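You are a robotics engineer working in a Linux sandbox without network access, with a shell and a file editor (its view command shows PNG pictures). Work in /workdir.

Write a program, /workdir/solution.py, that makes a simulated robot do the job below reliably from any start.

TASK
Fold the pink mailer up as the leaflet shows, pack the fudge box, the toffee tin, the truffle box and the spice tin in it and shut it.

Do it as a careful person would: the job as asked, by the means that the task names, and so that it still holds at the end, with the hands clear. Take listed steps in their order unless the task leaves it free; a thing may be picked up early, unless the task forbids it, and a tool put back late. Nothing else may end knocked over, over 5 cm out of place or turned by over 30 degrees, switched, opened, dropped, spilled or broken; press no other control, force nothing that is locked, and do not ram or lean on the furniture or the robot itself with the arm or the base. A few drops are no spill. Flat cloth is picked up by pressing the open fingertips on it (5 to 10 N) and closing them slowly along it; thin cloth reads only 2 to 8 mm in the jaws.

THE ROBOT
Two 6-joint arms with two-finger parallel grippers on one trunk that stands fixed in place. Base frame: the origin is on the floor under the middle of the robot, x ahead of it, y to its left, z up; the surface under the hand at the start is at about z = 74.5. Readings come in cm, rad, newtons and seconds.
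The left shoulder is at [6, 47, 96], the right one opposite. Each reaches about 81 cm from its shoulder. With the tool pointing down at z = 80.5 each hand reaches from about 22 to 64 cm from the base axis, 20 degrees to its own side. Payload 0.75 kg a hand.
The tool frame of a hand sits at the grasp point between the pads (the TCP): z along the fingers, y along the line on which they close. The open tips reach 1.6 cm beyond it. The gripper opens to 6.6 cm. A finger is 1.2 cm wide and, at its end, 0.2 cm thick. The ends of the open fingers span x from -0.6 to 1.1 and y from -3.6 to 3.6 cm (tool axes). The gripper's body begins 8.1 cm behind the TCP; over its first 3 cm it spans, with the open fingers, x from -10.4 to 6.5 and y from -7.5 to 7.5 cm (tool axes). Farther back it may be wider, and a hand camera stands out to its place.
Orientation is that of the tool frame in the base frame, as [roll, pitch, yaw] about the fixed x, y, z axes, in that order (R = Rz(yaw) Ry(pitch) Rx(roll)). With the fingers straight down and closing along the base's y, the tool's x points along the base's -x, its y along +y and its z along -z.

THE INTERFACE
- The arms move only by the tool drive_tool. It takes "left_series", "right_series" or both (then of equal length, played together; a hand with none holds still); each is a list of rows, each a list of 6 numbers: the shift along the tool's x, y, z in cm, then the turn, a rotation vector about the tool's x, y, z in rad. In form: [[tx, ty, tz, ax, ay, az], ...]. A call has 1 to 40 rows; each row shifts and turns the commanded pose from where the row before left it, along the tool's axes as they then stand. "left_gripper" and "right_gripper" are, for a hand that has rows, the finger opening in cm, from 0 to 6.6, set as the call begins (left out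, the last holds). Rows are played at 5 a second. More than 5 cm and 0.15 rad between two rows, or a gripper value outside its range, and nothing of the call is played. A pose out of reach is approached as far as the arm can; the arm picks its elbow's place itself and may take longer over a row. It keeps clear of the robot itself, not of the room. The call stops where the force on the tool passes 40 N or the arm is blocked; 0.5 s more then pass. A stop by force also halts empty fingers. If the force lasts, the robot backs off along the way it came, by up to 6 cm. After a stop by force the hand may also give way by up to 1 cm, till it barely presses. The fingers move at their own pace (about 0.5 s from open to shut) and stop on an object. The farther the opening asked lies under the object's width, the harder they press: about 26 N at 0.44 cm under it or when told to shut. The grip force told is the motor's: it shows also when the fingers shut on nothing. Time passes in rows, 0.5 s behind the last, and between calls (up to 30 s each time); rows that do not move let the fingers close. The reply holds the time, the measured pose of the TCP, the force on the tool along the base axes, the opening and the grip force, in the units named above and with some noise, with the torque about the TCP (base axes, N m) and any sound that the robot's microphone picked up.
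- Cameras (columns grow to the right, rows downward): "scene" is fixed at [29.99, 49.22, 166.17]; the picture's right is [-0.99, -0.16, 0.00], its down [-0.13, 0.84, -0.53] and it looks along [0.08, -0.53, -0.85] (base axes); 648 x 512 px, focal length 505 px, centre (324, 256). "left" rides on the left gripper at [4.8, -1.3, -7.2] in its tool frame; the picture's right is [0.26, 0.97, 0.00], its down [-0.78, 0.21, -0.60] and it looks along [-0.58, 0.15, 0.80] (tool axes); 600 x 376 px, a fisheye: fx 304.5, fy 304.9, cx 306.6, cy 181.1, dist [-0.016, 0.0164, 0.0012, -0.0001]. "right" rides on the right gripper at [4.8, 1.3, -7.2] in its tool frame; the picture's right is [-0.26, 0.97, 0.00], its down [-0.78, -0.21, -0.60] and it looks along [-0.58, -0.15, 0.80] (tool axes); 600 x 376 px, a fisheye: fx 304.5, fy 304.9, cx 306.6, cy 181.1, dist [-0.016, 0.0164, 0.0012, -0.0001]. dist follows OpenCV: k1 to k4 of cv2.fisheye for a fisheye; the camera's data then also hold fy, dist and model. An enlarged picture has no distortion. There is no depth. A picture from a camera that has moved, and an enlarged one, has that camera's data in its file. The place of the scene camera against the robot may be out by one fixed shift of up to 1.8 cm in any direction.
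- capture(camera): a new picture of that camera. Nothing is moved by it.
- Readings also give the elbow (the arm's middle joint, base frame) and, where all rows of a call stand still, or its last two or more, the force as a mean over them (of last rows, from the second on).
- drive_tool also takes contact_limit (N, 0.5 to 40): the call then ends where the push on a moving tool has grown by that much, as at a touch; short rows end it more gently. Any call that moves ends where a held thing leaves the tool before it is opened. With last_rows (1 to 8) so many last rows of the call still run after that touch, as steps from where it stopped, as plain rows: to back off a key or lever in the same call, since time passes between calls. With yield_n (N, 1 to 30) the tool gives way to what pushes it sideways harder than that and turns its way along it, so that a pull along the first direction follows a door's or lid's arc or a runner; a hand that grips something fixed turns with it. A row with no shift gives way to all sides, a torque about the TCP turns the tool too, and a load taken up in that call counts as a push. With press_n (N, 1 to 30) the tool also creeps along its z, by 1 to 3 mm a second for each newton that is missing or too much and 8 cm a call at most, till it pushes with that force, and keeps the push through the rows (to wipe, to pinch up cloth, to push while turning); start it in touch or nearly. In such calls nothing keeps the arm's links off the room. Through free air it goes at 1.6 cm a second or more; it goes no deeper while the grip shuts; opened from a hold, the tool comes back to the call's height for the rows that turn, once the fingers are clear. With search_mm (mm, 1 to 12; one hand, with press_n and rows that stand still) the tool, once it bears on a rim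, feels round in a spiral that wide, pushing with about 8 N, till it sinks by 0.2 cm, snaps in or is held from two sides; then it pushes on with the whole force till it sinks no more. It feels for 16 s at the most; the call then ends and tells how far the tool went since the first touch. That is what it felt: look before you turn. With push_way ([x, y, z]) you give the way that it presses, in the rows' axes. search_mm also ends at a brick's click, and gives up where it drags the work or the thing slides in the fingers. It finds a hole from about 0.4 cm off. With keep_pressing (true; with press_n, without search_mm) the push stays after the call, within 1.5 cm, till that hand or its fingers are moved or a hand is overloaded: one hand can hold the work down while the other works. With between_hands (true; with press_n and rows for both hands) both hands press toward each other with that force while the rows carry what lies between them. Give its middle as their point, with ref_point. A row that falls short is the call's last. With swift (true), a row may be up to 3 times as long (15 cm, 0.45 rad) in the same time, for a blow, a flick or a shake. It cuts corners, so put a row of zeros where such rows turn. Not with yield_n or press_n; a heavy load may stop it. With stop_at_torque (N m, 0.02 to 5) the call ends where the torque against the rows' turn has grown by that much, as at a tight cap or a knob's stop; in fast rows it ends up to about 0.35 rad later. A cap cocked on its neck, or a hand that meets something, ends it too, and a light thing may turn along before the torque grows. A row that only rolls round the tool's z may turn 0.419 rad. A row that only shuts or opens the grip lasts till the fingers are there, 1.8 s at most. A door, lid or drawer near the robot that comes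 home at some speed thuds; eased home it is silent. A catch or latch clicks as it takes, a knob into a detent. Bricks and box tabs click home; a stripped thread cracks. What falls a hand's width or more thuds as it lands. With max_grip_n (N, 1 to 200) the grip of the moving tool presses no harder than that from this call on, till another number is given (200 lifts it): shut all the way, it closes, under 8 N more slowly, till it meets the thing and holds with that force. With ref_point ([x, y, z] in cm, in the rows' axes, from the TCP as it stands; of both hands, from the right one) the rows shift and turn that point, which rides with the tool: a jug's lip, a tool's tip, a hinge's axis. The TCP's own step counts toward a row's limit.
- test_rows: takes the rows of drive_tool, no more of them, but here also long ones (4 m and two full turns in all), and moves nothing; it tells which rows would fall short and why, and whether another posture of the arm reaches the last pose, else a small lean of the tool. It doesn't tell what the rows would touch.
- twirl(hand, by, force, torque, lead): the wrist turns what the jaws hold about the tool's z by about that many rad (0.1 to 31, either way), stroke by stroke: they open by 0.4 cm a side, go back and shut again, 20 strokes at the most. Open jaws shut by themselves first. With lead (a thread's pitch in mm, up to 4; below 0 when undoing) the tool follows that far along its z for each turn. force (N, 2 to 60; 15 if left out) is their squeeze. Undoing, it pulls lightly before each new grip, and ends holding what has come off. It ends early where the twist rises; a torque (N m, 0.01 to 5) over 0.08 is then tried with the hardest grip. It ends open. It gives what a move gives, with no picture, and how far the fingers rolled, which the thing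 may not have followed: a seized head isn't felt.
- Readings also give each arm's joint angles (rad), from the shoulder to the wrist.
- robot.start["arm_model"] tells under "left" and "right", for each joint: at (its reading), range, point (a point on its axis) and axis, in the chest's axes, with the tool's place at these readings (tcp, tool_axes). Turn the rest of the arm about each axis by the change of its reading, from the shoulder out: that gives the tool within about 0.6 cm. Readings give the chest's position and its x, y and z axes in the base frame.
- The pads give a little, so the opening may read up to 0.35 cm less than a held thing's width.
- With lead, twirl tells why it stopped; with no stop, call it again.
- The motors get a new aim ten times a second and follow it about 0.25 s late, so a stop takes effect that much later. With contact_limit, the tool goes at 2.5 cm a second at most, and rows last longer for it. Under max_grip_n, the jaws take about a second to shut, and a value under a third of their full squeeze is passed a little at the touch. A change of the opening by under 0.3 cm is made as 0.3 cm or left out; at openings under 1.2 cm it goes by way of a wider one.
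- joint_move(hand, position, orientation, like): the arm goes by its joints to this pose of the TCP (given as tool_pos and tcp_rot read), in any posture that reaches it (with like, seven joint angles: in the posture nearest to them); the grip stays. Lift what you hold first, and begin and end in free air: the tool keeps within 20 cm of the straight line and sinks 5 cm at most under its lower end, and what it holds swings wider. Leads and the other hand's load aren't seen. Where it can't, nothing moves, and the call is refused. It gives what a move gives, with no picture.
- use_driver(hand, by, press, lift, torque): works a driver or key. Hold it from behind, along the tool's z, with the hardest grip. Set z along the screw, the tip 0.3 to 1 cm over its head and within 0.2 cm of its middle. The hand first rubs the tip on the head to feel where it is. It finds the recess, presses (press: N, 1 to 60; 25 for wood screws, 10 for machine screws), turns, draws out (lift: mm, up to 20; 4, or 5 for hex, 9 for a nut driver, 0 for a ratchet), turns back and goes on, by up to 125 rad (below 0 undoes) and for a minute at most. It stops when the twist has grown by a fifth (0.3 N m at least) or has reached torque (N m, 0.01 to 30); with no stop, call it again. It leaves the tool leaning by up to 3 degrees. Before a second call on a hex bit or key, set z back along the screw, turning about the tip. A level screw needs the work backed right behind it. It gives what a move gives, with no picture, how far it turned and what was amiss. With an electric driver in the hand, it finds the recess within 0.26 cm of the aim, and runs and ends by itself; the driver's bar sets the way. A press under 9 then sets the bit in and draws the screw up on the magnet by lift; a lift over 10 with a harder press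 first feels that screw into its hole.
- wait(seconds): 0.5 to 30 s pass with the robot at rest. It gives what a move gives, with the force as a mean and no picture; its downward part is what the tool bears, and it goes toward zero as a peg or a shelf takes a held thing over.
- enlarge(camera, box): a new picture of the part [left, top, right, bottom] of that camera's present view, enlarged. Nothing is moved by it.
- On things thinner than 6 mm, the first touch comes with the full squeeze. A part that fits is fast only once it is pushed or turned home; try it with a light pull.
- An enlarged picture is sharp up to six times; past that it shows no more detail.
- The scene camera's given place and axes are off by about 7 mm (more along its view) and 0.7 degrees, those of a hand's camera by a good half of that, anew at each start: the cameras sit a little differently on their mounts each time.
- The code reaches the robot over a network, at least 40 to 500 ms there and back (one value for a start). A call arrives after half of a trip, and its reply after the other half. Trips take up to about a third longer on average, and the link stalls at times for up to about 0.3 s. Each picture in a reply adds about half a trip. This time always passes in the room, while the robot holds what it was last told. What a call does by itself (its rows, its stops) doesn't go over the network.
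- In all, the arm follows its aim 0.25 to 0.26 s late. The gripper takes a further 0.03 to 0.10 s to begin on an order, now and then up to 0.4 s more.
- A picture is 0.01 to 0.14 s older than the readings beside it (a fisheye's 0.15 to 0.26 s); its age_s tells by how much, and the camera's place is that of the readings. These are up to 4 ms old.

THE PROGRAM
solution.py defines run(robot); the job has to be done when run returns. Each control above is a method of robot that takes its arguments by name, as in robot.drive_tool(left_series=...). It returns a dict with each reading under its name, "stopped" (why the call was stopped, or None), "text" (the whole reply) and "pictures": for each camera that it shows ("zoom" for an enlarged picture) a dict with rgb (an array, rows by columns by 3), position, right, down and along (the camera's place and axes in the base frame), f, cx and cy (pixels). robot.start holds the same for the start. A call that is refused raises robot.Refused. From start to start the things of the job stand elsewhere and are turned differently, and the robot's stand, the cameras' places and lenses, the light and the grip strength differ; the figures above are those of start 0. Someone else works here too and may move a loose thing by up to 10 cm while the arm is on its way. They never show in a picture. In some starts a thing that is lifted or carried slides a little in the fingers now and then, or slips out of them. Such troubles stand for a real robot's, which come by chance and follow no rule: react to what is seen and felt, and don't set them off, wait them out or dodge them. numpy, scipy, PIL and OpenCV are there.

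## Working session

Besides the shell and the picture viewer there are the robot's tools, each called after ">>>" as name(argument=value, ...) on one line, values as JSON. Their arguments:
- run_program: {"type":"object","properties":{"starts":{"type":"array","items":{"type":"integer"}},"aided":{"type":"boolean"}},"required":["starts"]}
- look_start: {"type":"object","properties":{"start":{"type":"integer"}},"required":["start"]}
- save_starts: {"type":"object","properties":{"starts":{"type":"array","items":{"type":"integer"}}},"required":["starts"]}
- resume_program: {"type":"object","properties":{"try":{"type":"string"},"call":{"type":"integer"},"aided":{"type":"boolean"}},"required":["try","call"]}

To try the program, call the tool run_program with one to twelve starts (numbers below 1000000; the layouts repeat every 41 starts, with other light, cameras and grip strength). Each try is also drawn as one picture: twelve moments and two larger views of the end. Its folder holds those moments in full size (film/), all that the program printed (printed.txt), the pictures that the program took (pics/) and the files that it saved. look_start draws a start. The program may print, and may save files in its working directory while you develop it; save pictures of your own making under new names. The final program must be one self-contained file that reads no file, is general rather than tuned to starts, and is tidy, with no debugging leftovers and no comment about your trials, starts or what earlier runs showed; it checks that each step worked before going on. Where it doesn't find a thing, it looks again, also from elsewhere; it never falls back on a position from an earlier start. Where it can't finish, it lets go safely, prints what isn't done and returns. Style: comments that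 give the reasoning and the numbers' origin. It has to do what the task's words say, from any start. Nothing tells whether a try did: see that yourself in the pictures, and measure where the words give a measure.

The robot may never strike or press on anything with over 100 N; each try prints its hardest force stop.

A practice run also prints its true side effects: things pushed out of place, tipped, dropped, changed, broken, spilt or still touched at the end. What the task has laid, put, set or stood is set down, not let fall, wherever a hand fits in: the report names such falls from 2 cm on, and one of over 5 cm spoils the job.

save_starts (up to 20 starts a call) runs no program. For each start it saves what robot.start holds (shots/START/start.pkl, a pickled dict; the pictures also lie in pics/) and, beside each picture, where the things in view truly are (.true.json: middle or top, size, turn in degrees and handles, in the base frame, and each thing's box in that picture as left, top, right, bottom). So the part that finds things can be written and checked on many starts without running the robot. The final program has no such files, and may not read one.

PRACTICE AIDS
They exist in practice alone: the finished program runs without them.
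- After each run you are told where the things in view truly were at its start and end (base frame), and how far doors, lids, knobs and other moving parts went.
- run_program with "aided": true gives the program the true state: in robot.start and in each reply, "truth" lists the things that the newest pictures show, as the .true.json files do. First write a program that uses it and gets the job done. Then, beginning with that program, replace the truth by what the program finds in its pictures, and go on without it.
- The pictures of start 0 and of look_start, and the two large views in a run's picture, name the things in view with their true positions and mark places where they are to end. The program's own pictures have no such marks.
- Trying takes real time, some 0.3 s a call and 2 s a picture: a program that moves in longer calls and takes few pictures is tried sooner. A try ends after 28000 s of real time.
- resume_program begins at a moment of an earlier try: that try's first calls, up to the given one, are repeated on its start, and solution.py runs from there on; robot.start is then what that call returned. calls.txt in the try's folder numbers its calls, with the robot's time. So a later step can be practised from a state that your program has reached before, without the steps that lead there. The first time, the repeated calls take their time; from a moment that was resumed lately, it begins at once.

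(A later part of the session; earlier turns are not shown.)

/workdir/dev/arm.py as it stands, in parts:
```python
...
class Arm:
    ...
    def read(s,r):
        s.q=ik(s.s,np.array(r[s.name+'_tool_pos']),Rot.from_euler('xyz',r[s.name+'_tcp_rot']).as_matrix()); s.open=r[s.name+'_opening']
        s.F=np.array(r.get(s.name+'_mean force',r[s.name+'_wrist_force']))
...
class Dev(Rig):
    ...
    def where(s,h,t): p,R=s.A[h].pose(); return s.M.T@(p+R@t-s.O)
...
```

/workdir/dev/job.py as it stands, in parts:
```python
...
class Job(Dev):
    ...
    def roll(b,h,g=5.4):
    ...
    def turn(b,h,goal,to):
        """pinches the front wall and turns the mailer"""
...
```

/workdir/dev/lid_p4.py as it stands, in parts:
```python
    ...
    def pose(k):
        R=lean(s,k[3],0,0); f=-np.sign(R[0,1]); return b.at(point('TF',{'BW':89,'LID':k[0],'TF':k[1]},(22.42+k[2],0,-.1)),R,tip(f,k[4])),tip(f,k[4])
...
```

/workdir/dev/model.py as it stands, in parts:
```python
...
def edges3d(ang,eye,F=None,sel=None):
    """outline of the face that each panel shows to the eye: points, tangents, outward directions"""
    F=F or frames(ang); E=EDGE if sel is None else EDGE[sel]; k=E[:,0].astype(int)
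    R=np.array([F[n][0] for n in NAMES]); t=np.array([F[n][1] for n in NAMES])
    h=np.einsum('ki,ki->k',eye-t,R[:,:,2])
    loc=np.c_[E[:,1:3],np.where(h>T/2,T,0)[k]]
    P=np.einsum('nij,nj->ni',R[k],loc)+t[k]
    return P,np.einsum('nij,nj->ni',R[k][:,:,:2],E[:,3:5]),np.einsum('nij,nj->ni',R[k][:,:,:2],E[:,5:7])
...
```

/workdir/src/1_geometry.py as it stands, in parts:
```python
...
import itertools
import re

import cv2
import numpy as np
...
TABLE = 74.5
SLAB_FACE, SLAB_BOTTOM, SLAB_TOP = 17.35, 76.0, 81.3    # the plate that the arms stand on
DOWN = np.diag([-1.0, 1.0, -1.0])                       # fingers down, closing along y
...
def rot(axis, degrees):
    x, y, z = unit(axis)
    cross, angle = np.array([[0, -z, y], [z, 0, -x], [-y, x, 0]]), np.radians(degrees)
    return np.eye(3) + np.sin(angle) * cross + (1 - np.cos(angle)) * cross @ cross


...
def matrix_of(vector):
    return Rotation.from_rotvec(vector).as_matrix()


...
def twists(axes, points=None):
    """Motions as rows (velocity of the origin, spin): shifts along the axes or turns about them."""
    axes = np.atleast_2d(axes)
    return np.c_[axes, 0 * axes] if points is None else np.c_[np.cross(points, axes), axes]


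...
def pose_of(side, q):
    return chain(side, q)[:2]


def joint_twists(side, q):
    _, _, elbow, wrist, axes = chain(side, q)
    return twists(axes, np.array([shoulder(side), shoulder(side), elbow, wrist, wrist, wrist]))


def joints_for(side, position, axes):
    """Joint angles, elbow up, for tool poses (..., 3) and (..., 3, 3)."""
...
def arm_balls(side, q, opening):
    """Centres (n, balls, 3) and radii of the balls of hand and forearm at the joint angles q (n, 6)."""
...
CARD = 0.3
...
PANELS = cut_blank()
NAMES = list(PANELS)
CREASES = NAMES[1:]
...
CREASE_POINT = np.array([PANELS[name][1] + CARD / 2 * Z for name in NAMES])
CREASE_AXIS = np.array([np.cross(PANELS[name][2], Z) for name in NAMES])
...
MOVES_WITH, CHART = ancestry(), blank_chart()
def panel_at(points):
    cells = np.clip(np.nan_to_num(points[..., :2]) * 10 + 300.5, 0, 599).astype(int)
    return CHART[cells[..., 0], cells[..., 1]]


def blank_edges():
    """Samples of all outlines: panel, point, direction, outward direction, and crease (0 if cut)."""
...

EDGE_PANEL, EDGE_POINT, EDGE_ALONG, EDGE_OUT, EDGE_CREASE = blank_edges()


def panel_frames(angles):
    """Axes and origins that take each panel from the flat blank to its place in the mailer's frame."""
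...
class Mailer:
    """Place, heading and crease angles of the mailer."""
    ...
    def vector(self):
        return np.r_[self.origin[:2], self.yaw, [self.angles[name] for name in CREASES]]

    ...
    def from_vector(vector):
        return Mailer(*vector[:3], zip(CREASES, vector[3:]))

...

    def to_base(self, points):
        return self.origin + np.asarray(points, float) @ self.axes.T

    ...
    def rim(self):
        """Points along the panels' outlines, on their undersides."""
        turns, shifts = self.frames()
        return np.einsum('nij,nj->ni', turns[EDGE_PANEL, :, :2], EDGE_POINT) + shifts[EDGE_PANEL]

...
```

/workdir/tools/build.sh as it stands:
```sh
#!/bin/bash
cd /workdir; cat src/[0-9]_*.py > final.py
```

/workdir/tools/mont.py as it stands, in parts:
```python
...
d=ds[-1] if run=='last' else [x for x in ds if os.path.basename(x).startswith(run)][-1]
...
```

View /workdir/start0/pics/000_scene.png

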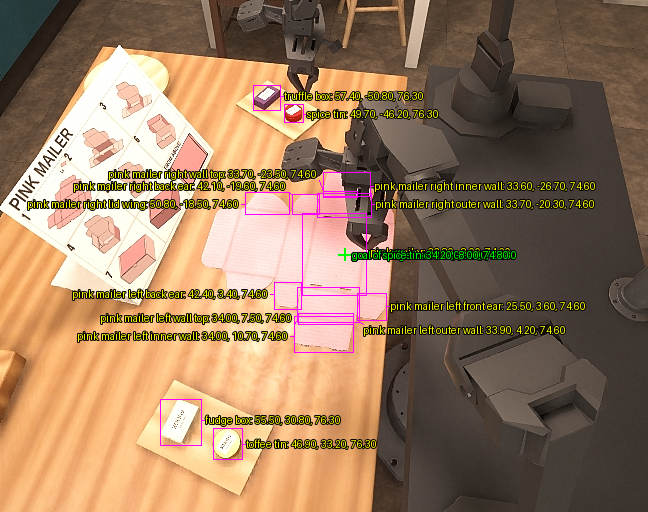

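```bash
cd /workdir; for r in 061 065 069 077 079 084 089 090 094 103 106; do echo "== $r"; tail -n +3 runs/${r}*/solution.py; done
```

```text
== 061
def run(robot):
    b=Job(robot); b.ang.update(BW=39,LID=11,LWG=18,FW=14,LFE=25); b.truth=None; b.absorb()
    b.over_front('left')
== 065
def run(robot):
    b=Job(robot); b.held=('right',np.zeros(3),DOWN)
    b.side_up('left'); b.grab_front('right'); b.roll('left')
== 069
def run(robot):
    b=Job(robot); b.look('begin',P=(3,5,4),rad=10); h='right'; a=b.A[h]
    b.play({h:a.qd[None]},{h:6.6}); p,Q=a.pose(); b.stroke(h,[(p-8*Q[:,2],Q)],2); b.ang['FW']=55; b.look('moved',P=(0,0,3),rad=14)
    b.travel(h,(np.array([30,-38,95.]),DOWN))
    b.turn('left',0); b.die('right',1)
== 077
def run(robot):
    b=Job(robot); b.digits=1; h='right'; a=b.A[h]; t=tip()
    R=rot(X,-20)@rot(Y,-35)@DOWN@rot(Z,180)
    b.travel(h,b.at((-2.5,8.7,9),R,t),0); b.follow(h,[(-2.5,8.7,6.5)],R,t,.8); q=a.q.copy()
    for F in(6,12,18,24):
        b.play({h:loaded(a.s,a.q[None],-F*Z,t)},hold=2); b.look(f'{F}',h,t,P=(0,9,4),rad=7,keep=True)
    b.rise(h); b.look('off',P=(0,9,4),rad=7)
== 079
def run(robot):
    b=Job(robot); b.held=None; b.grab_side('left',1,al=25)
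    b.fold_ear('right','BE',spots=None); b.fold_ear('right','FE',spots=None)
    b.lift('right',[(0,-21.35,0)],(0,-1,0),9,None,{'ROW':20,'RWT':10,'RIW':10},5.); b.raise_side('right',-1)
== 084
def run(robot):
    b=Job(robot); h='right'; a=b.A[h]
    b.roll2(h,-1)
== 089
def run(robot):
    b=Job(robot); h='right'; a=b.A[h]; b.show='ROW RWT RIW RBE RFE'.split(); t=tip()
    b.roll2(h,-1,8,(180,),(28,38))
    R=rot(X,10)@rot(Y,-35)@DOWN@rot(Z,180)
    b.travel(h,b.at((-1,-8.8,9),R,t),0); b.follow(h,[(-1,-8.8,6.5)],R,t,.8)
    for F in(10,20):
        b.play({h:loaded(a.s,a.q[None],-F*Z,t)},hold=2); b.peek(f'{F}',h,t,200)
    b.rise(h); b.look('off',P=(0,-9,4),rad=7)
== 090
def run(robot):
    b=Job(robot); h='right'; a=b.A[h]; b.show='RWT RIW'.split(); t=tip()
    R=rot(Y,-22)@DOWN@rot(Z,90)
    b.travel(h,b.at((-2.5,-8.5,9),R,t),0); b.follow(h,[(-2.5,-8.5,6.5)],R,t,.8)
    for F in(10,20):
        b.play({h:loaded(a.s,a.q[None],-F*Z,t)},hold=2); b.peek(f'{F}',h,t,200)
    b.rise(h); b.let_go('left',4); b.show='LID LWG RWG TF'.split(); b.look('off',P=(0,0,9),rad=14)
    b.travel('left',(np.array([33,27,100.]),DOWN));  b.travel('right',(np.array([33,-27,100.]),DOWN))
    b.wings()
== 094
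def run(robot):
    b=Job(robot); b.show=['LID']
    b.pack('left','fudge box',(0,5.2),22,17,4,False)
    b.pack('left','toffee tin',(2.8,0),33,0,4.6,True)
    b.travel('left',(np.array([33,27,100.]),DOWN))
    b.pack('right','truffle box',(0,-5.3),22,17,3.6,False)
    b.pack('right','spice tin',(-2.1,0),10,0,4.6,True)
    b.travel('right',(np.array([33,-27,100.]),DOWN)); b.look('end',P=(0,0,2),rad=10)
    b.show='LID LWG RWG TF'.split(); b.wings2(); b.travel('right',(np.array([33,-27,100.]),DOWN)); b.wall_hold('left'); b.tuck('right'); b.shut('right'); b.rise('left',by=5); b.look('end')
== 103
def run(robot):
    b=Job(robot); b.show='LID LWG RWG TF'.split(); h='right'; a=b.A[h]; s=a.s; t=tip(); L=b.A['left']; U=b.M[:,0]
    def tell(tag,keep=True): b.look(f'{tag} {a.open} {a.F.round()} {L.F.round()}',P=(0,0,9),rad=13,keep=keep)
    b.travel('right',(np.array([33,-27,100.]),DOWN))
    P=np.array([6.8,1.5,3.5]); RL=lean(1,55,112,0); print(RL[:,0],L.ik(*b.at(P,RL,t)))
    b.travel('left',b.at(P+[2,0,0]-3*RL[:,2],RL,t),0); b.follow('left',[P+[2,0,0],P],RL,t,.8); ql=L.ik(*b.at(P,RL,t)); print('card',b.gaps('left',ql,0,b.tree,False))
    # lid, flap, distance from the hinge, lean, opening, load
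    K=np.array([(32,-25,4.7,5,6.6,0),(32,0,4.7,5,6.6,0),(32,30,4.6,8,6.6,1),(33,60,4.5,12,6.6,2),(33,80,4.3,15,6.6,4),(34,100,4.1,20,6.6,5),(35,116,4,25,6.6,6),(35,116,4,25,4.,6),
       (45,116,4,25,4.1,6),(55,116,4,25,4.3,6),(65,114,3.7,22,4.6,5),(75,104,2,10,4.8,2),(86,85,.2,-3,5,0)])
    def pose(k):
        R=lean(s,k[3],0,0); f=-np.sign(R[0,1]); return b.at(point('TF',{'BW':89,'LID':k[0],'TF':k[1]},(22.42+k[2],0,-.1)),R,tip(f,k[4])),tip(f,k[4])
    print(lean(s,5,0,0)[:,0])
    far=cKDTree([[0,0,0]])
    b.travel(h,pose(K[0])[0],6.6); last=pose(K[0])[0]
    for i,k in enumerate(K[1:],1):
        p,tt=pose(k); q=a.line([p],1.,last); last=p; ph=np.radians(k[0]+k[1]); F=np.linspace(K[i-1,5],k[5],len(q)+1)[1:]; n=b.M@[-np.cos(ph),0,-np.sin(ph)]
        print('gap',b.gaps(h,q,k[4],far).min().round(1),margin(q).round(2))
        assert b.play({h:loaded(s,q,np.outer(F,n),tt),'left':loaded(1,np.tile(ql,(len(q),1)),np.outer(-F*max(0,-np.cos(ph)),U),t)},{h:k[4]})
        if i>1: tell(k[:2])
    b.rise(h,by=6); tell('free',False)
== 106
def run(robot):
    b=Job(robot); b.show='LID LWG RWG TF'.split(); h='right'; a=b.A[h]; t=tip()
    def tell(tag,keep=True): b.look(f'{tag} {b.where(h,t)} {a.F.round()}',P=(0,0,5),rad=13,keep=keep)
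    R=lean(-1,15,60,0); b.travel('left',(np.array([38,25,100.]),DOWN))
    b.travel(h,b.at((-3.5,-2,12),R,t),0)
    for w,F in((8,1),(7,2),(6.4,2),(6.1,3),(6.1,6),(6.1,12),(6.1,18)):
        q=a.line([b.at((-3.9,-2,w),R,t)],.6); b.play({h:loaded(-1,q,-F*Z,t)}); tell((w,F))
    b.rise(h,by=5); tell('free',False); robot.wait(seconds=5); tell('later')
```

```bash
cd /workdir; cut -c1-170 runs/061*/printed.txt | grep -v plan | tail -50; echo; cut -c1-190 runs/065*/printed.txt | grep -v plan | head -32
```

```text
(-1, -10, 7)
{'FW': 25} [-8 33  0  5  2 -2] [-10.85   4.54   0.94] [ 1. -6. -8.] FW=18 BW=39 LID=11? LFE=25 LWG=18?
{'FW': 61} [-17  31  13  -2   8   0] [-9.24  4.8   3.37] [-9.  6. -7.] FW=46 BW=39 LID=11? LFE=25 LWG=18?
{'FW': 97} [-15 -18   9  -3   3  -7] [-6.07  4.29  4.48] [-12.  14.   4.] FW=81 BW=39 LID=11? LFE=25 LWG=18?
{'FW': 133} [-29 -27  11 -16  20  -2] [-4.46  3.78  3.93] [-18.  15.  12.] FW=103 BW=39 LID=11? LOW=-4 LFE=25 LWG=18?
{'FW': 147} [-35 -38  14 -23  22  -1] [-4.13  3.5   3.64] [-23.  17.  18.] FW=109 BW=39 LID=11? LOW=-7 LFE=24 LWG=18? ROW=2
off [  0  29 -15   5   4  -1] [-9.36  4.72  7.53] [  7. -12.  -5.] FW=56 BW=39 LID=11 LOW=-7? LFE=23 LWG=18?
later 153.3 [[36.5, -1.5, 74.6] yaw -4 tilt 0] FW=56 BW=39 LID=11 LOW=-7? LFE=23 LWG=18?

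  lift (array([ 0.  , 21.35,  0.  ]), -10, 1, 13, 10)
in 5.86 [ 16 -23   7  26  12 -23] [-0.04 22.01  0.16] [-10.  15.  12.] FW=52 BW=74 LID=12 LBE=83 LFE=82? LWG=17? RBE=-6
up 2.84 [ 8 21  8 16  0 -5] [-0.22 18.48  5.53] [-1.  4. -7.] FW=52 BW=74 LID=12? LOW=9 LWT=32 LIW=17 LBE=83 LFE=82? LWG=17 RBE=-6
off 6.61 [ -5  19  -2   3  -9 -13] [-0.17 21.85  6.36] [11. -9. -6.] FW=52 BW=74 LID=12 LWT=32? LIW=3 LBE=83 LFE=82? LWG=17 RBE=-6
side 265.0 [[36.0, -2.3, 74.6] yaw -5 tilt 0] FW=52 BW=74 LID=12? LWT=12 LIW=3 LBE=83 LFE=82? LWG=17 RBE=-6
(25, -90)
pinch 0.2 273.0 [-5.99 -4.56  1.69] [-9. -9.  7.] [[36.2, -2.3, 74.6] yaw -6 tilt 0] FW=89 BW=74? LID=12? LWT=12 LIW=3 LBE=83 LFE=81 LWG=17 RBE=-6?
pressed 0.2 274.4 [-5.97 -4.55  1.69] [ 3.  6. 16.] [[36.2, -2.3, 74.6] yaw -6 tilt 0] FW=89 BW=74? LID=12? LWT=12 LIW=3 LBE=83 LFE=81 LWG=17 RBE=-6?
4 0.0 279.9 [ 0.28 17.91  3.9 ] [-1.  5. -6.] [[36.3, -2.6, 74.6] yaw -8 tilt 0] FW=89 BW=73 LID=12? LWT=39 LIW=16 LBE=83 LFE=81 LWG=17 RBE=-6?
6 0.0 282.7 [ 0.18 12.31  8.17] [-0.  4. -6.] [[36.3, -2.6, 74.6] yaw -8 tilt 0] FW=89 BW=73 LID=12? LOW=47 LWT=43 LIW=12 LBE=83 LFE=85 LWG=17 RBE=-6?
8 5.37 284.9 [0.07 7.62 8.62] [-9.  9.  4.] [[36.3, -2.6, 74.6] yaw -8 tilt 0] FW=89 BW=73 LID=12? LOW=73 LWT=53 LIW=14 LBE=83 LFE=88 LWG=17 RBE=-6?
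9 5.37 286.8 [0.09 5.74 7.34] [-10.   9.   4.] [[36.3, -2.6, 74.6] yaw -8 tilt 0] FW=89 BW=73 LID=12? LOW=85 LWT=65 LIW=15 LBE=89 LFE=89 LWG=17 RBE=-6?
10 5.37 288.4 [0.17 5.27 5.85] [-11.  12.   6.] [[36.3, -2.6, 74.6] yaw -8 tilt 0] FW=89 BW=74 LID=12? LOW=90 LWT=60 LIW=38 LBE=100 LFE=90 LWG=17 RBE=-6?
11 5.39 290.1 [0.28 5.69 4.29] [-9. 10.  5.] [[36.3, -2.6, 74.6] yaw -8 tilt 0] FW=89 BW=73 LID=12? LOW=90 LWT=48 LIW=78 LBE=94 LFE=90 LWG=17 RBE=-6?
13 5.51 291.8 [1.34 6.09 3.67] [-10.  15.  13.] [[36.6, -3.0, 74.6] yaw -10 tilt 0] FW=88 BW=74 LID=12? LOW=88 LWT=41 LIW=97 LBE=89 LFE=89 LWG=19 RBE=-6?
13 2.61 294.0 [1.38 5.29 3.9 ] [-4.  5. 11.] [[36.6, -3.0, 74.7] yaw -11 tilt 1] FW=88 BW=74 LID=12? LOW=89 LWT=36 LIW=111 LBE=89 LFE=90 LWG=21 RBE=-6?
13 4.18 295.8 [1.42 5.67 3.68] [ 1.  1. 13.] [[36.6, -3.1, 74.6] yaw -11 tilt 0] FW=88 BW=74 LID=12? LOW=89 LWT=36 LIW=107 LBE=89 LFE=89 LWG=19 RBE=-6?
off 297.4 [[36.5, -3.0, 74.6] yaw -10 tilt 0] FW=88 BW=74? LID=9 LOW=50 LWT=32 LIW=60 LBE=83 LFE=85 LWG=19 RBE=-6?
```

```bash
cd /workdir; ls runs/107_start3/pics | head -8; ls runs/089*/pics runs/094*/pics | head -70 | tr '\n' ' '; tools/py -c "
import pickle,numpy as np
s=pickle.load(open('shots/3/start.pkl','rb'));print({k:v for k,v in s['pictures']['left'].items() if k!='rgb'}); print(s['left_tool_pos'],s['left_tcp_rot'],s['left_joint angles'])
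D=pickle.load(open('runs/107_start3/cal.pkl','rb'));print(type(D),len(D));d=D[0];print(type(d),d.keys() if isinstance(d,dict) else [type(x) for x in d])
"; cat tools/cal1.py; cat tools/py; cat tools/mont.py; cat runs/107_start3/solution.py
```

```text
000_left.json
000_left.png
000_right.json
000_right.png
000_scene.json
000_scene.png
005_left.json
005_left.png
runs/089_start5/pics: 392_zoom.json 392_zoom.png 393_zoom.json 393_zoom.png 396_zoom.json 396_zoom.png 398_zoom.json 398_zoom.png 400_zoom.json 400_zoom.png 402_zoom.json 402_zoom.png 404_zoom.json 404_zoom.png 408_zoom.json 408_zoom.png 410_zoom.json 410_zoom.png 412_zoom.json 412_zoom.png 414_zoom.json 414_zoom.png 418_zoom.json 418_zoom.png 420_zoom.json 420_zoom.png 422_zoom.json 422_zoom.png  runs/094_start5/pics: 439_zoom.json 439_zoom.png 441_zoom.json 441_zoom.png 448_zoom.json 448_zoom.png 451_zoom.json 451_zoom.png 452_zoom.json 452_zoom.png 460_zoom.json 460_zoom.png 463_zoom.json 463_zoom.png 465_zoom.json 465_zoom.png 473_zoom.json 473_zoom.png 476_zoom.json 476_zoom.png 477_zoom.json 477_zoom.png 484_zoom.json 484_zoom.png 487_zoom.json 487_zoom.png 490_zoom.json 490_zoom.png 495_zoom.json 495_zoom.png 497_zoom.json 497_zoom.png 499_zoom.json 499_zoom.png 501_zoom.json 501_zoom.png 503_zoom.json 503_zoom.png 505_zoom.json {'position': array([ 36.3 ,  21.97, 107.64]), 'right': array([-0.2558,  0.9667,  0.0081]), 'down': array([0.7809, 0.2016, 0.5913]), 'along': array([ 0.57  ,  0.1576, -0.8065]), 'f': 304.5, 'cx': 306.6, 'cy': 181.1, 'fy': 304.9, 'dist': array([-0.016 ,  0.0164,  0.0012, -0.0001]), 'model': 'fisheye', 'age_s': 0.189}
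[41.09, 23.27, 100.3] [3.135, -0.009, 3.141] [0.595, 0.236, 0.0, 1.452, 0.0, 1.464, 0.593]
<class 'dict'> 4
import sys; sys.path.insert(0,'/workdir/dev')
from job import *
ims=[]
for k in(3,11):
    d=pickle.load(open(f'runs/107_start{k}/cal.pkl','rb')); O,M=mailer(d['truth']); out=[]
    for i,x in enumerate(d['D']):
        s=SIDES[x['h']]; p,R=fk(s,x['q']); c=moved(x['pic'],M,O); about=M.T@(p-O)
        c2,e,n,med=fit_flat(c,about); x['e']=e; x['H']=fit_flat.H; x['x']=fit_flat.x; x['O']=O; x['M']=M; x['n']=n; x['med']=med

        if i in(0,7,21,30): ims.append(draw(c2,{},draw(c,{},col=(255,0,0))))
        del x['pic']
    pickle.dump(d['D'],open(f'dev/calfit{k}.pkl','wb'))
cv2.imwrite('pics/a.png',cv2.resize(np.vstack([np.hstack(ims[i:i+4]) for i in(0,4)]),None,fx=.7,fy=.7,interpolation=cv2.INTER_AREA))
#!/bin/bash
cd /workdir; PYTHONPATH=/workdir/dev:$PYTHONPATH python3 "$@"
import sys, cv2, numpy as np, glob, os
# usage: mont.py run cols scale patterns...   (run: 'last' or number)
run=sys.argv[1]; cols=int(sys.argv[2]); sc=float(sys.argv[3])
ds=sorted(glob.glob('/workdir/runs/*'))
d=ds[-1] if run=='last' else [x for x in ds if os.path.basename(x).startswith(run)][-1]
fs=[]
for p in sys.argv[4:]: fs+=sorted(glob.glob(f'{d}/pics/{p}*.png')) or sorted(glob.glob(f'{d}/{p}*.png'))
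ims=[]
for f in fs:
    a=cv2.imread(f); a=cv2.resize(a,None,fx=sc,fy=sc,interpolation=cv2.INTER_AREA if sc<1 else cv2.INTER_CUBIC)
    cv2.putText(a,os.path.basename(f)[:-4],(3,14),0,.5,(0,255,0),1); ims.append(a)
rows=[]
for k in range(0,len(ims),cols):
    r=ims[k:k+cols]; h=max(a.shape[0] for a in r)
    rows.append(np.hstack([np.pad(a,((0,h-a.shape[0]),(0,0),(0,0))) for a in r]))
w=max(r.shape[1] for r in rows)
cv2.imwrite('/workdir/pics/a.png',np.vstack([np.pad(r,((0,0),(0,w-r.shape[1]),(0,0))) for r in rows]))
print(d,len(ims))
import sys; sys.path.insert(0,'/workdir/dev')
from job import *
def run(robot):
    b=Job(robot); rng=np.random.default_rng(int(b.O[0]*10)); D=[]; t=tip()
    T0=b.truth
    for h,s in SIDES.items():
        b.travel(OTHER[h],(np.array([30,-s*33,102.]),DOWN)); a=b.A[h]; n=0; c0=robot.start['pictures'][h]; p0,R0=fk(s,ik(s,np.array(robot.start[h+'_tool_pos']),Rot.from_euler('xyz',robot.start[h+'_tcp_rot']).as_matrix()))
        ct=moved(c0,R0,p0)
        while n<20:
            R=lean(s,rng.uniform(0,62),rng.uniform(10,130),rng.choice([0,0,0,90,-90,180])+rng.uniform(-20,20)); P=np.array([rng.uniform(-8,14),s*rng.uniform(-3,16),rng.uniform(4,14)])
            p,Q=b.at(P,R,t); q=a.ik(p,Q)
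            if margin(q)<.12 or b.gaps(h,q,6.6,b.tree)[0]<2.5: continue
            c=moved(moved(ct,Q.T,-Q.T@p),b.M,b.O); x=project(c,np.c_[EDGE[:,1:3],0*EDGE[:,0]]); ok=(x[:,0]>30)&(x[:,0]<570)&(x[:,1]>10)&(x[:,1]<250)
            if ok.sum()<190: continue
            q0=a.q.copy()
            try: b.travel(h,(p,Q),6.6)
            except RuntimeError: continue
            a.read(robot.wait(seconds=.5)); r=robot.capture(camera=h); n+=1
            D.append(dict(h=h,q=a.q.copy(),q0=q0,qc=a.qc.copy(),j=r[h+'_joint angles'] if h+'_joint angles' in r else None,pic=r['pictures'][h],F=a.F))
    pickle.dump(dict(D=D,truth=T0,end=r.get('truth'),start={k:v for k,v in robot.start.items()}),open('cal.pkl','wb'))Traceback (most recent call last):
  File "<string>", line 4, in <module>
    D=pickle.load(open('runs/107_start3/cal.pkl','rb'));print(type(D),len(D));d=D[0];print(type(d),d.keys() if isinstance(d,dict) else [type(x) for x in d])
                                                                                ~^^^
KeyError: 0
```

```bash
cd /workdir; tools/py -c "
import pickle,numpy as np,cv2
ims=[]
for k,ids in((3,(0,25)),(11,(3,28))):
  D=pickle.load(open(f'runs/107_start{k}/cal.pkl','rb'))['D']
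  ims.append(np.hstack([D[i]['pic']['rgb'][:,:,::-1] for i in ids]))
cv2.imwrite('pics/a.png',np.vstack(ims))
"
```

```text
(no output)
```

View /workdir/pics/a.png

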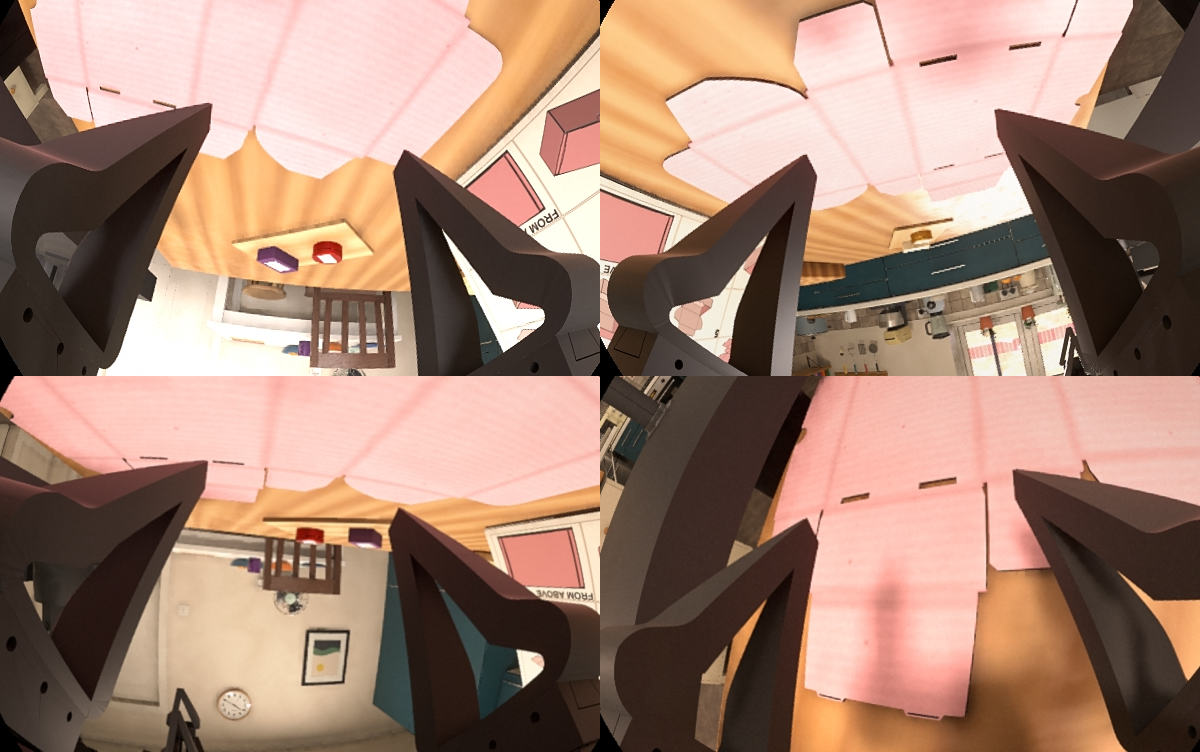

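```bash
cd /workdir; cat > src/2_vision.py <<'EOF'

# ------------------------------------------------------------------------- seeing the mailer

class View:
    """A picture of a hand camera, prepared for finding the card in it."""

    def __init__(self, arm, picture, other):
        self.arm, self.joints, self.picture = arm, arm.measured.copy(), picture
        self.place(arm.errors)
        smooth = cv2.GaussianBlur(picture['rgb'].astype(np.float32), (0, 0), 0.8)
        self.logs = np.log(smooth + 25)         # ratios of colours hardly change with the light
        self.pinkness, self.brightness = self.logs @ np.float32((1, -2, 1)), self.logs.mean(2)
        self.free = self.uncovered(other) & (smooth.max(2) > 12)
        red, green, blue = smooth.transpose(2, 0, 1)
        hue = (0.36 * (red - green) - (green - blue)) / (np.ptp(smooth, axis=2) + 10)    # card > 0 > wood
        self.votes = cv2.resize(np.clip(5 * hue, -1, 1) * self.free, None, fx=0.25, fy=0.25, interpolation=cv2.INTER_AREA)

    def place(self, errors):
        """Sets the camera's pose for these errors of the six joints and of the camera's mount."""
        q = self.joints + errors[:6]
        position, axes = pose_of(self.arm.side, q)
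        self.eye = position + axes @ (self.arm.mount[0] + errors[6:9])
        self.axes = axes @ matrix_of(errors[9:]) @ self.arm.mount[1]
        self.twists = np.r_[joint_twists(self.arm.side, q), twists(axes.T), twists(axes.T, self.eye)]

    def project(self, points):
        lens, local = self.picture, (points - self.eye) @ self.axes
        across = np.maximum(np.hypot(local[..., 0], local[..., 1]), 1e-9)
        angle = np.minimum(np.arctan2(across, local[..., 2]), 1.8)
        scale = angle * np.polyval([*lens['dist'][::-1], 1], angle ** 2) / across
        return local[..., :2] * scale[..., None] * (lens['f'], lens['fy']) + (lens['cx'] - 0.5, lens['cy'] - 0.5)

    def uncovered(self, other):
        """Marks the pixels that neither the hand's own fingers nor the other arm cover."""
        covered = np.zeros(self.pinkness.shape, np.uint8)
        ring = np.array([(x, y, z) for x, y, z in itertools.product((-1, 0, 1), repeat=3) if x or y or z])
        ring = ring / np.linalg.norm(ring, axis=1)[:, None]
        own, far = (arm_balls(arm.side, arm.q[None], arm.opening) for arm in (self.arm, other))
        groups = [(own[0][0, :12], own[1][:12] + 0.1), (own[0][0, 12:24], own[1][12:24] + 0.1)]
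        groups += [(far[0][0, i:i + 1], far[1][i:i + 1] + 0.5) for i in range(len(far[1]))]
        for centres, radii in groups:
            if ((centres - self.eye) @ self.axes[:, 2]).max() > 2:
                pixels = self.project(centres[:, None] + radii[:, None, None] * ring).reshape(-1, 2)
                cv2.fillConvexPoly(covered, cv2.convexHull(pixels.astype(np.int32)), 1)
        return cv2.dilate(covered, np.ones((7, 7), np.uint8)) == 0

    def sample(self, image, pixels, order=1):
        return map_coordinates(image, [pixels[..., 1], pixels[..., 0]], order=order, mode='constant')

    def overlap(self, frames):
        """Pink pixels less wooden ones in the silhouette of the panels."""
        turns, shifts = frames
        points = np.einsum('nij,nj->ni', turns[OUTLINE_PANEL, :, :2], OUTLINE_POINT) + shifts[OUTLINE_PANEL]
        silhouette = np.zeros(self.votes.shape, np.uint8)
        for outline in np.split((self.project(points) * 4 - 6).astype(np.int32), OUTLINE_STARTS):
            cv2.fillPoly(silhouette, [outline], 1, shift=4)
        return float((self.votes * silhouette).sum())

    def depths(self, frames, points):
        """For each panel the share of the way to each point at which the ray meets it, else infinity."""
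        turns, shifts = frames
        eyes = np.einsum('ki,kij->kj', self.eye - shifts, turns)[:, None]
        rays = (points - self.eye) @ turns
        share = (CARD / 2 - eyes[..., 2]) / np.where(rays[..., 2] == 0, 1e-9, rays[..., 2])
        met = panel_at(eyes[..., :2] + share[..., None] * rays[..., :2]) == np.arange(len(NAMES))[:, None]
        return np.where(met & (share > 0), share, np.inf)

    def edges(self, mailer):
        """The cut edges and sharp creases in sight, each on the face that its panel shows."""
        frames = turns, shifts = mailer.frames()
        folds = np.abs(np.r_[90, mailer.vector()[3:]])
        chosen = np.flatnonzero(folds[EDGE_CREASE] > 35)
        panel = EDGE_PANEL[chosen]
        faces = np.einsum('ki,ki->k', self.eye - shifts, turns[:, :, 2]) > CARD / 2
        points = np.einsum('nij,nj->ni', turns[panel], np.c_[EDGE_POINT[chosen], CARD * faces[panel]]) + shifts[panel]
        pixels = self.project(points)
        seen = self.sample(self.free, pixels, 0) & ((points[:, 0] > SLAB_FACE + 0.5) | (points[:, 2] > SLAB_TOP))
        chosen, panel, points, pixels = chosen[seen], panel[seen], points[seen], pixels[seen]
        depths = self.depths(frames, points)
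        depths[panel, np.arange(len(panel))] = np.inf
        seen = depths.min(0, initial=np.inf) > 0.996
        chosen, panel, points, pixels = chosen[seen], panel[seen], points[seen], pixels[seen]
        along, out = (np.einsum('nij,nj->ni', turns[panel, :, :2], way[chosen]) for way in (EDGE_ALONG, EDGE_OUT))
        tangent = self.project(points + 0.1 * along) - pixels
        length = np.maximum(np.linalg.norm(tangent, axis=1), 1e-6)
        normals = tangent[:, ::-1] * (1, -1) / length[:, None]
        widths = ((self.project(points + 0.1 * out) - pixels) * normals).sum(1)
        normals *= np.where(widths < 0, -1, 1)[:, None]
        sideways = np.cross(points - self.eye, along)
        sideways *= (0.5 * np.sign((sideways * out).sum(1)) / np.linalg.norm(sideways, axis=1))[:, None]
        bare = np.isinf(self.depths(frames, points + sideways).min(0, initial=np.inf))
        weights = np.minimum(length, 1.2) * np.where(EDGE_CREASE[chosen] > 0, np.where(bare, 0.7, 0.3), 1)
        return Edges(panel, points, pixels, normals, bare, weights * np.clip(np.abs(widths) / 0.25, 0.3, 1))

    def evidence(self, edges, reach):
        """How much the picture looks like each edge, from 0 to 1, at whole pixels up to reach off it."""
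        steps = np.arange(-reach - 1.5, reach + 1.6)
        pixels = edges.pixels[:, None] + steps[:, None] * edges.normals[:, None]
        pinkness, brightness, free = (self.sample(image, pixels, order) for image, order in
                                      ((self.pinkness, 1), (self.brightness, 1), (self.free, 0)))
        drop = (pinkness[:, :-3] - pinkness[:, 3:]) / 0.12
        step = np.abs(brightness[:, :-3] - brightness[:, 3:]) / 0.15
        strength = np.where(edges.bare[:, None], drop, np.maximum(drop, step)).clip(0)
        return strength / np.sqrt(1 + strength ** 2) * free[:, :-3] * free[:, 3:] * (pinkness[:, :-3] > -0.04)

    def support(self, mailer):
        """Grows with each edge of this mailer that is there, and falls with each that is missing."""
        edges = self.edges(mailer)
        return (edges.weights * ((self.evidence(edges, 2) * (0.85, 0.96, 1, 0.96, 0.85)).max(1) - 0.4)).sum()

    def measure(self, mailer, reach):
        """Offsets of the edges found from those expected, weights, and their rates per mailer and camera error."""
        edges = self.edges(mailer)
        evidence = self.evidence(edges, reach + 1)
        steps, rows = np.arange(-reach - 1, reach + 2), np.arange(len(evidence))
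        best = 1 + (evidence * np.exp(-0.25 * (steps / reach) ** 2))[:, 1:-1].argmax(1)
        before, peak, after = (evidence[rows, best + shift] for shift in (-1, 0, 1))
        offsets = steps[best] + np.clip(0.5 * (before - after) / np.minimum(before - 2 * peak + after, -1e-6), -1, 1)
        moved = self.project(edges.points[:, None] + 0.01 * np.eye(3)) - edges.pixels[:, None]
        rates = 100 * np.einsum('nij,nj->ni', moved, edges.normals)
        rates = np.c_[rates, np.cross(edges.points, rates)]
        moves = np.c_[np.ones((len(rows), 3)), MOVES_WITH[edges.panel, 1:]]
        weights = edges.weights * np.clip(2 * peak - 0.5, 0, 1)
        return offsets, weights, rates @ mailer.twists().T * moves, -rates @ self.twists.T, edges.weights.sum()


def search(score, start, steps, rounds=3):
    """Climbs the score along each coordinate, with the steps halved from round to round."""
    best, value = np.array(start, float), score(np.array(start, float))
    for scale in 0.5 ** np.arange(rounds):
        for _ in range(12):
            trials = [best + sign * scale * step for step in np.diag(steps)[np.array(steps) > 0] for sign in (1, -1)]
            values = [score(trial) for trial in trials]
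            if max(values) <= value:
                break
            best, value = trials[int(np.argmax(values))], max(values)
    return best


def locate(views, mailer, shift, turn):
    """The mailer put where its silhouette covers the pink best, within this shift and turn."""
    turns, shifts = panel_frames(mailer.angles)

    def score(pose):
        axes = rot(Z, pose[2])
        return sum(view.overlap((axes @ turns, shifts @ axes.T + (pose[0], pose[1], TABLE))) for view in views)

    shifted, turned = (step * np.arange(-(span // step), span // step + 1) for span, step in ((shift, 3), (turn, 12)))
    grid = mailer.vector()[:3] + np.array(list(itertools.product(shifted, shifted, turned)))
    starts = grid[np.argsort([-score(pose) for pose in grid])[:3]]
    return Mailer(*max((search(score, start, (1.5, 1.5, 6), 4) for start in starts), key=score), mailer.angles)


# The estimate is one vector: the mailer's place and angles, then twelve errors of each arm.
MAILER_SIZE = 3 + len(CREASES)
ARM_ERRORS = np.r_[np.radians([0.5, 0.5, 0.5, 1.5, 1.5, 2.5]), 0.3, 0.3, 0.3, np.radians([0.35, 0.35, 0.35])]
VIEW_ERRORS = np.r_[0.07, 0.07, 0.07, np.radians([0.25, 0.25, 0.25])]     # what the arm's errors leave unexplained


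def errors_of(side):
    return slice(MAILER_SIZE + 12 * (side < 0), MAILER_SIZE + 12 * (side < 0) + 12)


def fit(views, guess, mean, covariance, reaches=(10, 7, 5, 3, 3)):
    """Draws the model's edges onto those in the pictures, looking less far in each round.

    Returns the estimate, its covariance and the share of the edges in sight that were found.
    """
    size, total = len(mean), len(mean) + 6 * len(views)
    prior = np.diag(np.r_[np.zeros(size), np.tile(VIEW_ERRORS ** -2, len(views))])
    prior[:size, :size] = np.linalg.inv(covariance)
    estimate, mean = (np.r_[vector, np.zeros(total - size)] for vector in (guess, mean))

    def place_views():
        for i, view in enumerate(views):
            view.place(estimate[errors_of(view.arm.side)] + np.r_[np.zeros(6), estimate[size + 6 * i:size + 6 * i + 6]])

    for reach in reaches:
        place_views()
        mailer, parts = Mailer.from_vector(estimate[:MAILER_SIZE]), []
        for i, view in enumerate(views):
            offsets, weights, by_mailer, by_camera, in_sight = view.measure(mailer, reach)
            rates = np.zeros((len(offsets), total))
            rates[:, :MAILER_SIZE], rates[:, errors_of(view.arm.side)] = by_mailer, by_camera
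            rates[:, size + 6 * i:size + 6 * i + 6] = by_camera[:, 6:]
            parts.append((offsets, weights, rates, [in_sight]))
        offsets, weights, rates, in_sight = (np.concatenate(part) for part in zip(*parts))
        change, noise = np.zeros(total), max(0.7, reach / 5)
        for tolerance in (3, 3, 1.5, 1, 1):
            # Neighbouring samples share their errors, so about six of them count as one.
            trust = weights / (1 + ((offsets - rates @ change) / (noise * tolerance)) ** 2) / (6 * noise ** 2)
            information = rates.T @ (rates * trust[:, None]) + prior
            change = np.linalg.solve(information, rates.T @ (trust * offsets) + prior @ (mean - estimate))
        estimate = estimate + change
    place_views()
    found = weights[np.abs(offsets - rates @ change) < 1.5].sum() / (in_sight.sum() + 20)
    return estimate[:size], np.linalg.inv(information)[:size, :size], found
EOF
python3 - <<'EOF'
import re
p='/workdir/src/1_geometry.py'; s=open(p).read()
s=s.replace("import re\n","import re\nfrom collections import namedtuple\n")
s=s.replace('''EDGE_PANEL, EDGE_POINT, EDGE_ALONG, EDGE_OUT, EDGE_CREASE = blank_edges()
''','''def blank_outlines():
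    """Corners of all panels with points between them (a fisheye bends lines): panel, point, starts."""
    outlines = [np.concatenate([np.linspace(a, b, int(np.linalg.norm(b - a) / 3) + 1, endpoint=False)
                                for a, b in zip(PANELS[name][3], np.roll(PANELS[name][3], -1, 0))]) for name in NAMES]
    counts = [len(outline) for outline in outlines]
    return np.repeat(np.arange(len(NAMES)), counts), np.concatenate(outlines), np.cumsum(counts)[:-1]


EDGE_PANEL, EDGE_POINT, EDGE_ALONG, EDGE_OUT, EDGE_CREASE = blank_edges()
OUTLINE_PANEL, OUTLINE_POINT, OUTLINE_STARTS = blank_outlines()
Edges = namedtuple('Edges', 'panel points pixels normals bare weights')     # bare: no card lies behind it
''')
s=s.replace('''    def to_base(self, points):''','''    def twists(self):
        """The motion for a change of each number of the vector by one."""
        turns, shifts = self.frames()
        axes = np.einsum('kij,kj->ki', turns, CREASE_AXIS)[1:]
        points = (np.einsum('kij,kj->ki', turns, CREASE_POINT) + shifts)[1:]
        return np.r_[twists([X, Y]), np.radians(twists(np.r_[[Z], axes], np.r_[[self.origin], points]))]

    def to_base(self, points):''')
open(p,'w').write(s)
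EOF
cat > dev/show.py <<'EOF'
import cv2, numpy as np
def overlay(view,mailer,sc=1,col=None):
    im=np.ascontiguousarray(view.picture['rgb'][:,:,::-1]).copy(); im[~view.free]=im[~view.free]//2+np.uint8([60,0,0])
    im=cv2.resize(im,None,fx=sc,fy=sc,interpolation=cv2.INTER_CUBIC)
    e=view.edges(mailer)
    for p,b in zip(e.pixels,e.bare): cv2.circle(im,tuple(int(x) for x in((p+.5)*sc-.5)*4),4,col or((0,160,0) if b else (255,0,0)),-1,cv2.LINE_AA,2)
    return im
def sheet(ims,cols,name='/workdir/pics/a.png',sc=1):
    h=max(a.shape[0] for a in ims); w=max(a.shape[1] for a in ims)
    ims=[np.pad(a,((0,h-a.shape[0]),(0,w-a.shape[1]),(0,0))) for a in ims]+[np.zeros((h,w,3),np.uint8)]*(-len(ims)%cols)
    im=np.vstack([np.hstack(ims[i:i+cols]) for i in range(0,len(ims),cols)])
    cv2.imwrite(name,cv2.resize(im,None,fx=sc,fy=sc,interpolation=cv2.INTER_AREA))
EOF
cat > tools/v1.py <<'EOF'
import sys,pickle,time; sys.path.insert(0,'/workdir')
from final import *; from show import *
np.set_printoptions(precision=2,suppress=True,linewidth=160)
class A: pass
ims=[]
for k in(3,11):
    d=pickle.load(open(f'runs/107_start{k}/cal.pkl','rb')); t=[x for x in d['truth'] if x['name']=='pink mailer'][0]; print('truth',t['centre'],t['yaw']+90)
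    arms={}
    for h,s in(('left',1),('right',-1)):
        a=arms[h]=A(); a.side=s; a.errors=np.zeros(12); a.opening=6.6; st=d['start']; c=st['pictures'][h]
        p,R=np.array(st[h+'_tool_pos']),Rotation.from_euler('xyz',st[h+'_tcp_rot']).as_matrix(); a.mount=(R.T@(c['position']-p),R.T@np.c_[c['right'],c['down'],c['along']])
    mean=np.r_[29,-4,0,np.zeros(40)]; cov=np.diag(np.r_[8,8,20,np.full(16,.3),ARM_ERRORS,ARM_ERRORS]**2)
    for n,i in enumerate([j+20*s for j in range(10) for s in(0,1)]):
        x=d['D'][i]; a=arms[x['h']]; o=arms['left' if a.side<0 else 'right']; a.measured=x['q']; a.errors=mean[errors_of(a.side)]; a.q=a.measured+a.errors[:6]; o.q=joints_for(o.side,np.array([30,33*o.side,102.]),DOWN)
        t0=time.time(); v=View(a,x['pic'],o); m=Mailer.from_vector(mean[:19]); g=mean.copy()
        g[:19]=locate([v],m,*((9,24) if n==0 else (3,0))).vector(); t1=time.time()
        e,C,f=fit([v],g,mean,cov,(20,14,10,7,5,3,3)); chi=(e-mean)@np.linalg.solve(cov,e-mean)
        print(x['h'][0],g[:3],e[:3],np.sqrt(np.diag(C))[:3],f'{f:.2f} chi {chi:.1f} {t1-t0:.1f} {time.time()-t1:.1f}')
        if f>.4: mean,cov=e,C
        if n in(0,1,6): ims.append(overlay(v,Mailer.from_vector(e[:19])))
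    for s in(1,-1): e=mean[errors_of(s)]; sd=np.sqrt(np.diag(cov))[errors_of(s)]; print(np.degrees(e[:6]),e[6:9],np.degrees(e[9:]),'sd',np.degrees(sd[:6]),sd[6:9])
sheet(ims,3,sc=.8)
EOF
tools/build.sh; tools/py tools/v1.py
```

```text
truth [35.2, 2.4, 74.6] -15.0
l [ 35.94   3.5  -19.5 ] [ 34.88   2.66 -15.32] [0.61 0.73 2.36] 0.72 chi 2.5 0.1 0.0
r [ 35.63   3.79 -16.82] [ 34.82   2.66 -15.43] [0.34 0.33 0.76] 0.83 chi 4.5 0.1 0.0
l [ 34.64   2.29 -15.43] [ 34.65   2.62 -15.11] [0.28 0.26 0.52] 0.62 chi 1.5 0.1 0.0
r [ 35.97   3.37 -15.11] [ 34.68   2.63 -15.08] [0.26 0.2  0.46] 0.75 chi 3.2 0.1 0.0
l [ 34.68   2.25 -15.08] [ 34.66   2.62 -15.05] [0.25 0.2  0.4 ] 0.75 chi 0.9 0.1 0.0
r [ 34.47   3.   -15.05] [ 34.6    2.61 -15.08] [0.22 0.17 0.35] 0.67 chi 0.9 0.1 0.0
l [ 34.6    2.42 -15.08] [ 34.63   2.55 -15.14] [0.21 0.15 0.29] 0.86 chi 1.0 0.1 0.0
r [ 34.63   2.92 -15.14] [ 34.7    2.58 -15.  ] [0.18 0.14 0.25] 0.75 chi 1.2 0.1 0.0
l [ 34.52   2.4  -15.  ] [ 34.74   2.53 -14.99] [0.18 0.13 0.25] 0.79 chi 1.3 0.1 0.0
r [ 34.74   2.53 -14.99] [ 34.86   2.57 -14.83] [0.15 0.12 0.21] 0.82 chi 1.2 0.1 0.0
l [ 34.86   2.57 -14.83] [ 34.87   2.57 -14.86] [0.15 0.12 0.2 ] 0.84 chi 0.5 0.1 0.0
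r [ 34.87   2.94 -14.11] [ 34.88   2.57 -14.84] [0.12 0.1  0.14] 0.65 chi 0.6 0.1 0.0
l [ 34.88   2.76 -14.84] [ 34.88   2.58 -14.84] [0.11 0.1  0.14] 0.66 chi 0.1 0.1 0.0
r [ 34.88   2.77 -14.84] [ 34.88   2.59 -14.82] [0.11 0.1  0.13] 0.71 chi 0.3 0.1 0.0
l [ 34.7    2.22 -14.82] [ 34.88   2.57 -14.8 ] [0.11 0.09 0.13] 0.78 chi 0.6 0.1 0.0
r [ 35.06   2.95 -15.55] [ 34.9    2.56 -14.75] [0.1  0.09 0.12] 0.59 chi 0.9 0.1 0.0
l [ 35.09   2.56 -14.75] [ 34.9    2.55 -14.75] [0.1  0.08 0.11] 0.72 chi 0.3 0.1 0.0
r [19.53  4.05 45.25] [ 34.91   2.55 -14.74] [0.09 0.08 0.11] 0.53 chi 0.1 0.1 0.0
l [ 34.91   2.55 -14.74] [ 34.91   2.54 -14.73] [0.09 0.08 0.11] 0.70 chi 0.2 0.1 0.0
r [ 34.91   2.17 -14.73] [ 34.9    2.54 -14.75] [0.09 0.08 0.1 ] 0.78 chi 0.3 0.1 0.0
[ 0.37 -0.3   0.45 -0.72  0.61 -1.04] [ 0.07 -0.03  0.15] [ 0.01  0.04 -0.02] sd [0.1  0.17 0.18 0.12 0.09 0.38] [0.05 0.05 0.08]
[-0.32 -0.48  0.63  1.78 -0.52 -4.16] [0.2  0.35 0.08] [ 0.14  0.34 -0.12] sd [0.09 0.14 0.19 0.11 0.1  0.39] [0.03 0.05 0.07]
truth [29.0, -7.1, 74.6] 8.0
l [29.38 -7.    6.75] [29.54 -7.65  9.  ] [0.68 0.45 1.9 ] 0.80 chi 2.6 0.1 0.0
r [28.79 -7.84  9.  ] [28.95 -7.82  7.41] [0.36 0.33 0.94] 0.80 chi 3.9 0.1 0.0
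l [28.57 -8.    7.41] [28.73 -7.47  8.64] [0.32 0.27 0.72] 0.75 chi 4.4 0.1 0.0
r [24.98 -8.97 -3.36] [28.88 -7.4   9.  ] [0.25 0.21 0.6 ] 0.85 chi 1.7 0.1 0.0
l [28.69 -7.77  9.  ] [28.9  -7.37  8.88] [0.24 0.21 0.49] 0.83 chi 0.7 0.1 0.0
r [28.15 -7.94  8.88] [29.01 -7.19  8.64] [0.21 0.18 0.29] 0.81 chi 7.6 0.1 0.0
l [28.64 -6.25  8.64] [29.04 -7.25  8.61] [0.17 0.16 0.22] 0.83 chi 0.8 0.1 0.0
r [29.04 -8.   10.11] [29.07 -7.21  8.47] [0.16 0.15 0.2 ] 0.82 chi 3.1 0.1 0.0
l [29.82 -7.58  9.97] [29.08 -7.24  8.45] [0.15 0.14 0.19] 0.75 chi 0.4 0.1 0.0
r [20.83 -5.18 -5.05] [29.15 -7.16  8.48] [0.14 0.12 0.18] 0.78 chi 1.3 0.1 0.0
l [29.15 -6.98  8.48] [29.1  -7.17  8.55] [0.13 0.12 0.15] 0.81 chi 1.3 0.1 0.0
r [29.1  -7.73  8.55] [29.1  -7.16  8.53] [0.13 0.12 0.14] 0.87 chi 0.5 0.1 0.0
l [28.91 -7.53  8.53] [29.08 -7.13  8.54] [0.12 0.11 0.14] 0.79 chi 0.6 0.1 0.0
r [28.89 -7.13  8.54] [29.12 -7.11  8.57] [0.11 0.1  0.13] 0.88 chi 0.8 0.1 0.0
l [28.55 -7.3  10.07] [29.12 -7.11  8.57] [0.11 0.1  0.13] 0.85 chi 0.4 0.1 0.0
r [29.12 -7.11  8.57] [29.13 -7.08  8.58] [0.11 0.1  0.13] 0.75 chi 0.3 0.1 0.0
l [32.13 -5.77  0.33] [29.2  -7.12  8.51] [0.1  0.09 0.11] 0.73 chi 1.5 0.1 0.0
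r [29.2  -6.93  8.51] [29.24 -7.12  8.55] [0.09 0.09 0.11] 0.70 chi 0.9 0.1 0.0
l [29.24 -7.49  8.55] [29.24 -7.12  8.55] [0.09 0.09 0.1 ] 0.79 chi 0.1 0.1 0.0
r [29.43 -7.3   8.55] [29.23 -7.1   8.53] [0.08 0.08 0.1 ] 0.84 chi 0.7 0.1 0.0
[ 0.03 -0.16 -0.21 -1.03 -0.55 -0.99] [-0.35  0.25 -0.32] [-0.09  0.06 -0.04] sd [0.08 0.12 0.17 0.1  0.1  0.38] [0.04 0.05 0.07]
[ 0.06 -0.19 -0.07  0.66 -0.89 -0.87] [-0.45 -0.16  0.61] [-0.05  0.56 -0.01] sd [0.11 0.15 0.18 0.11 0.1  0.39] [0.04 0.05 0.07]
```

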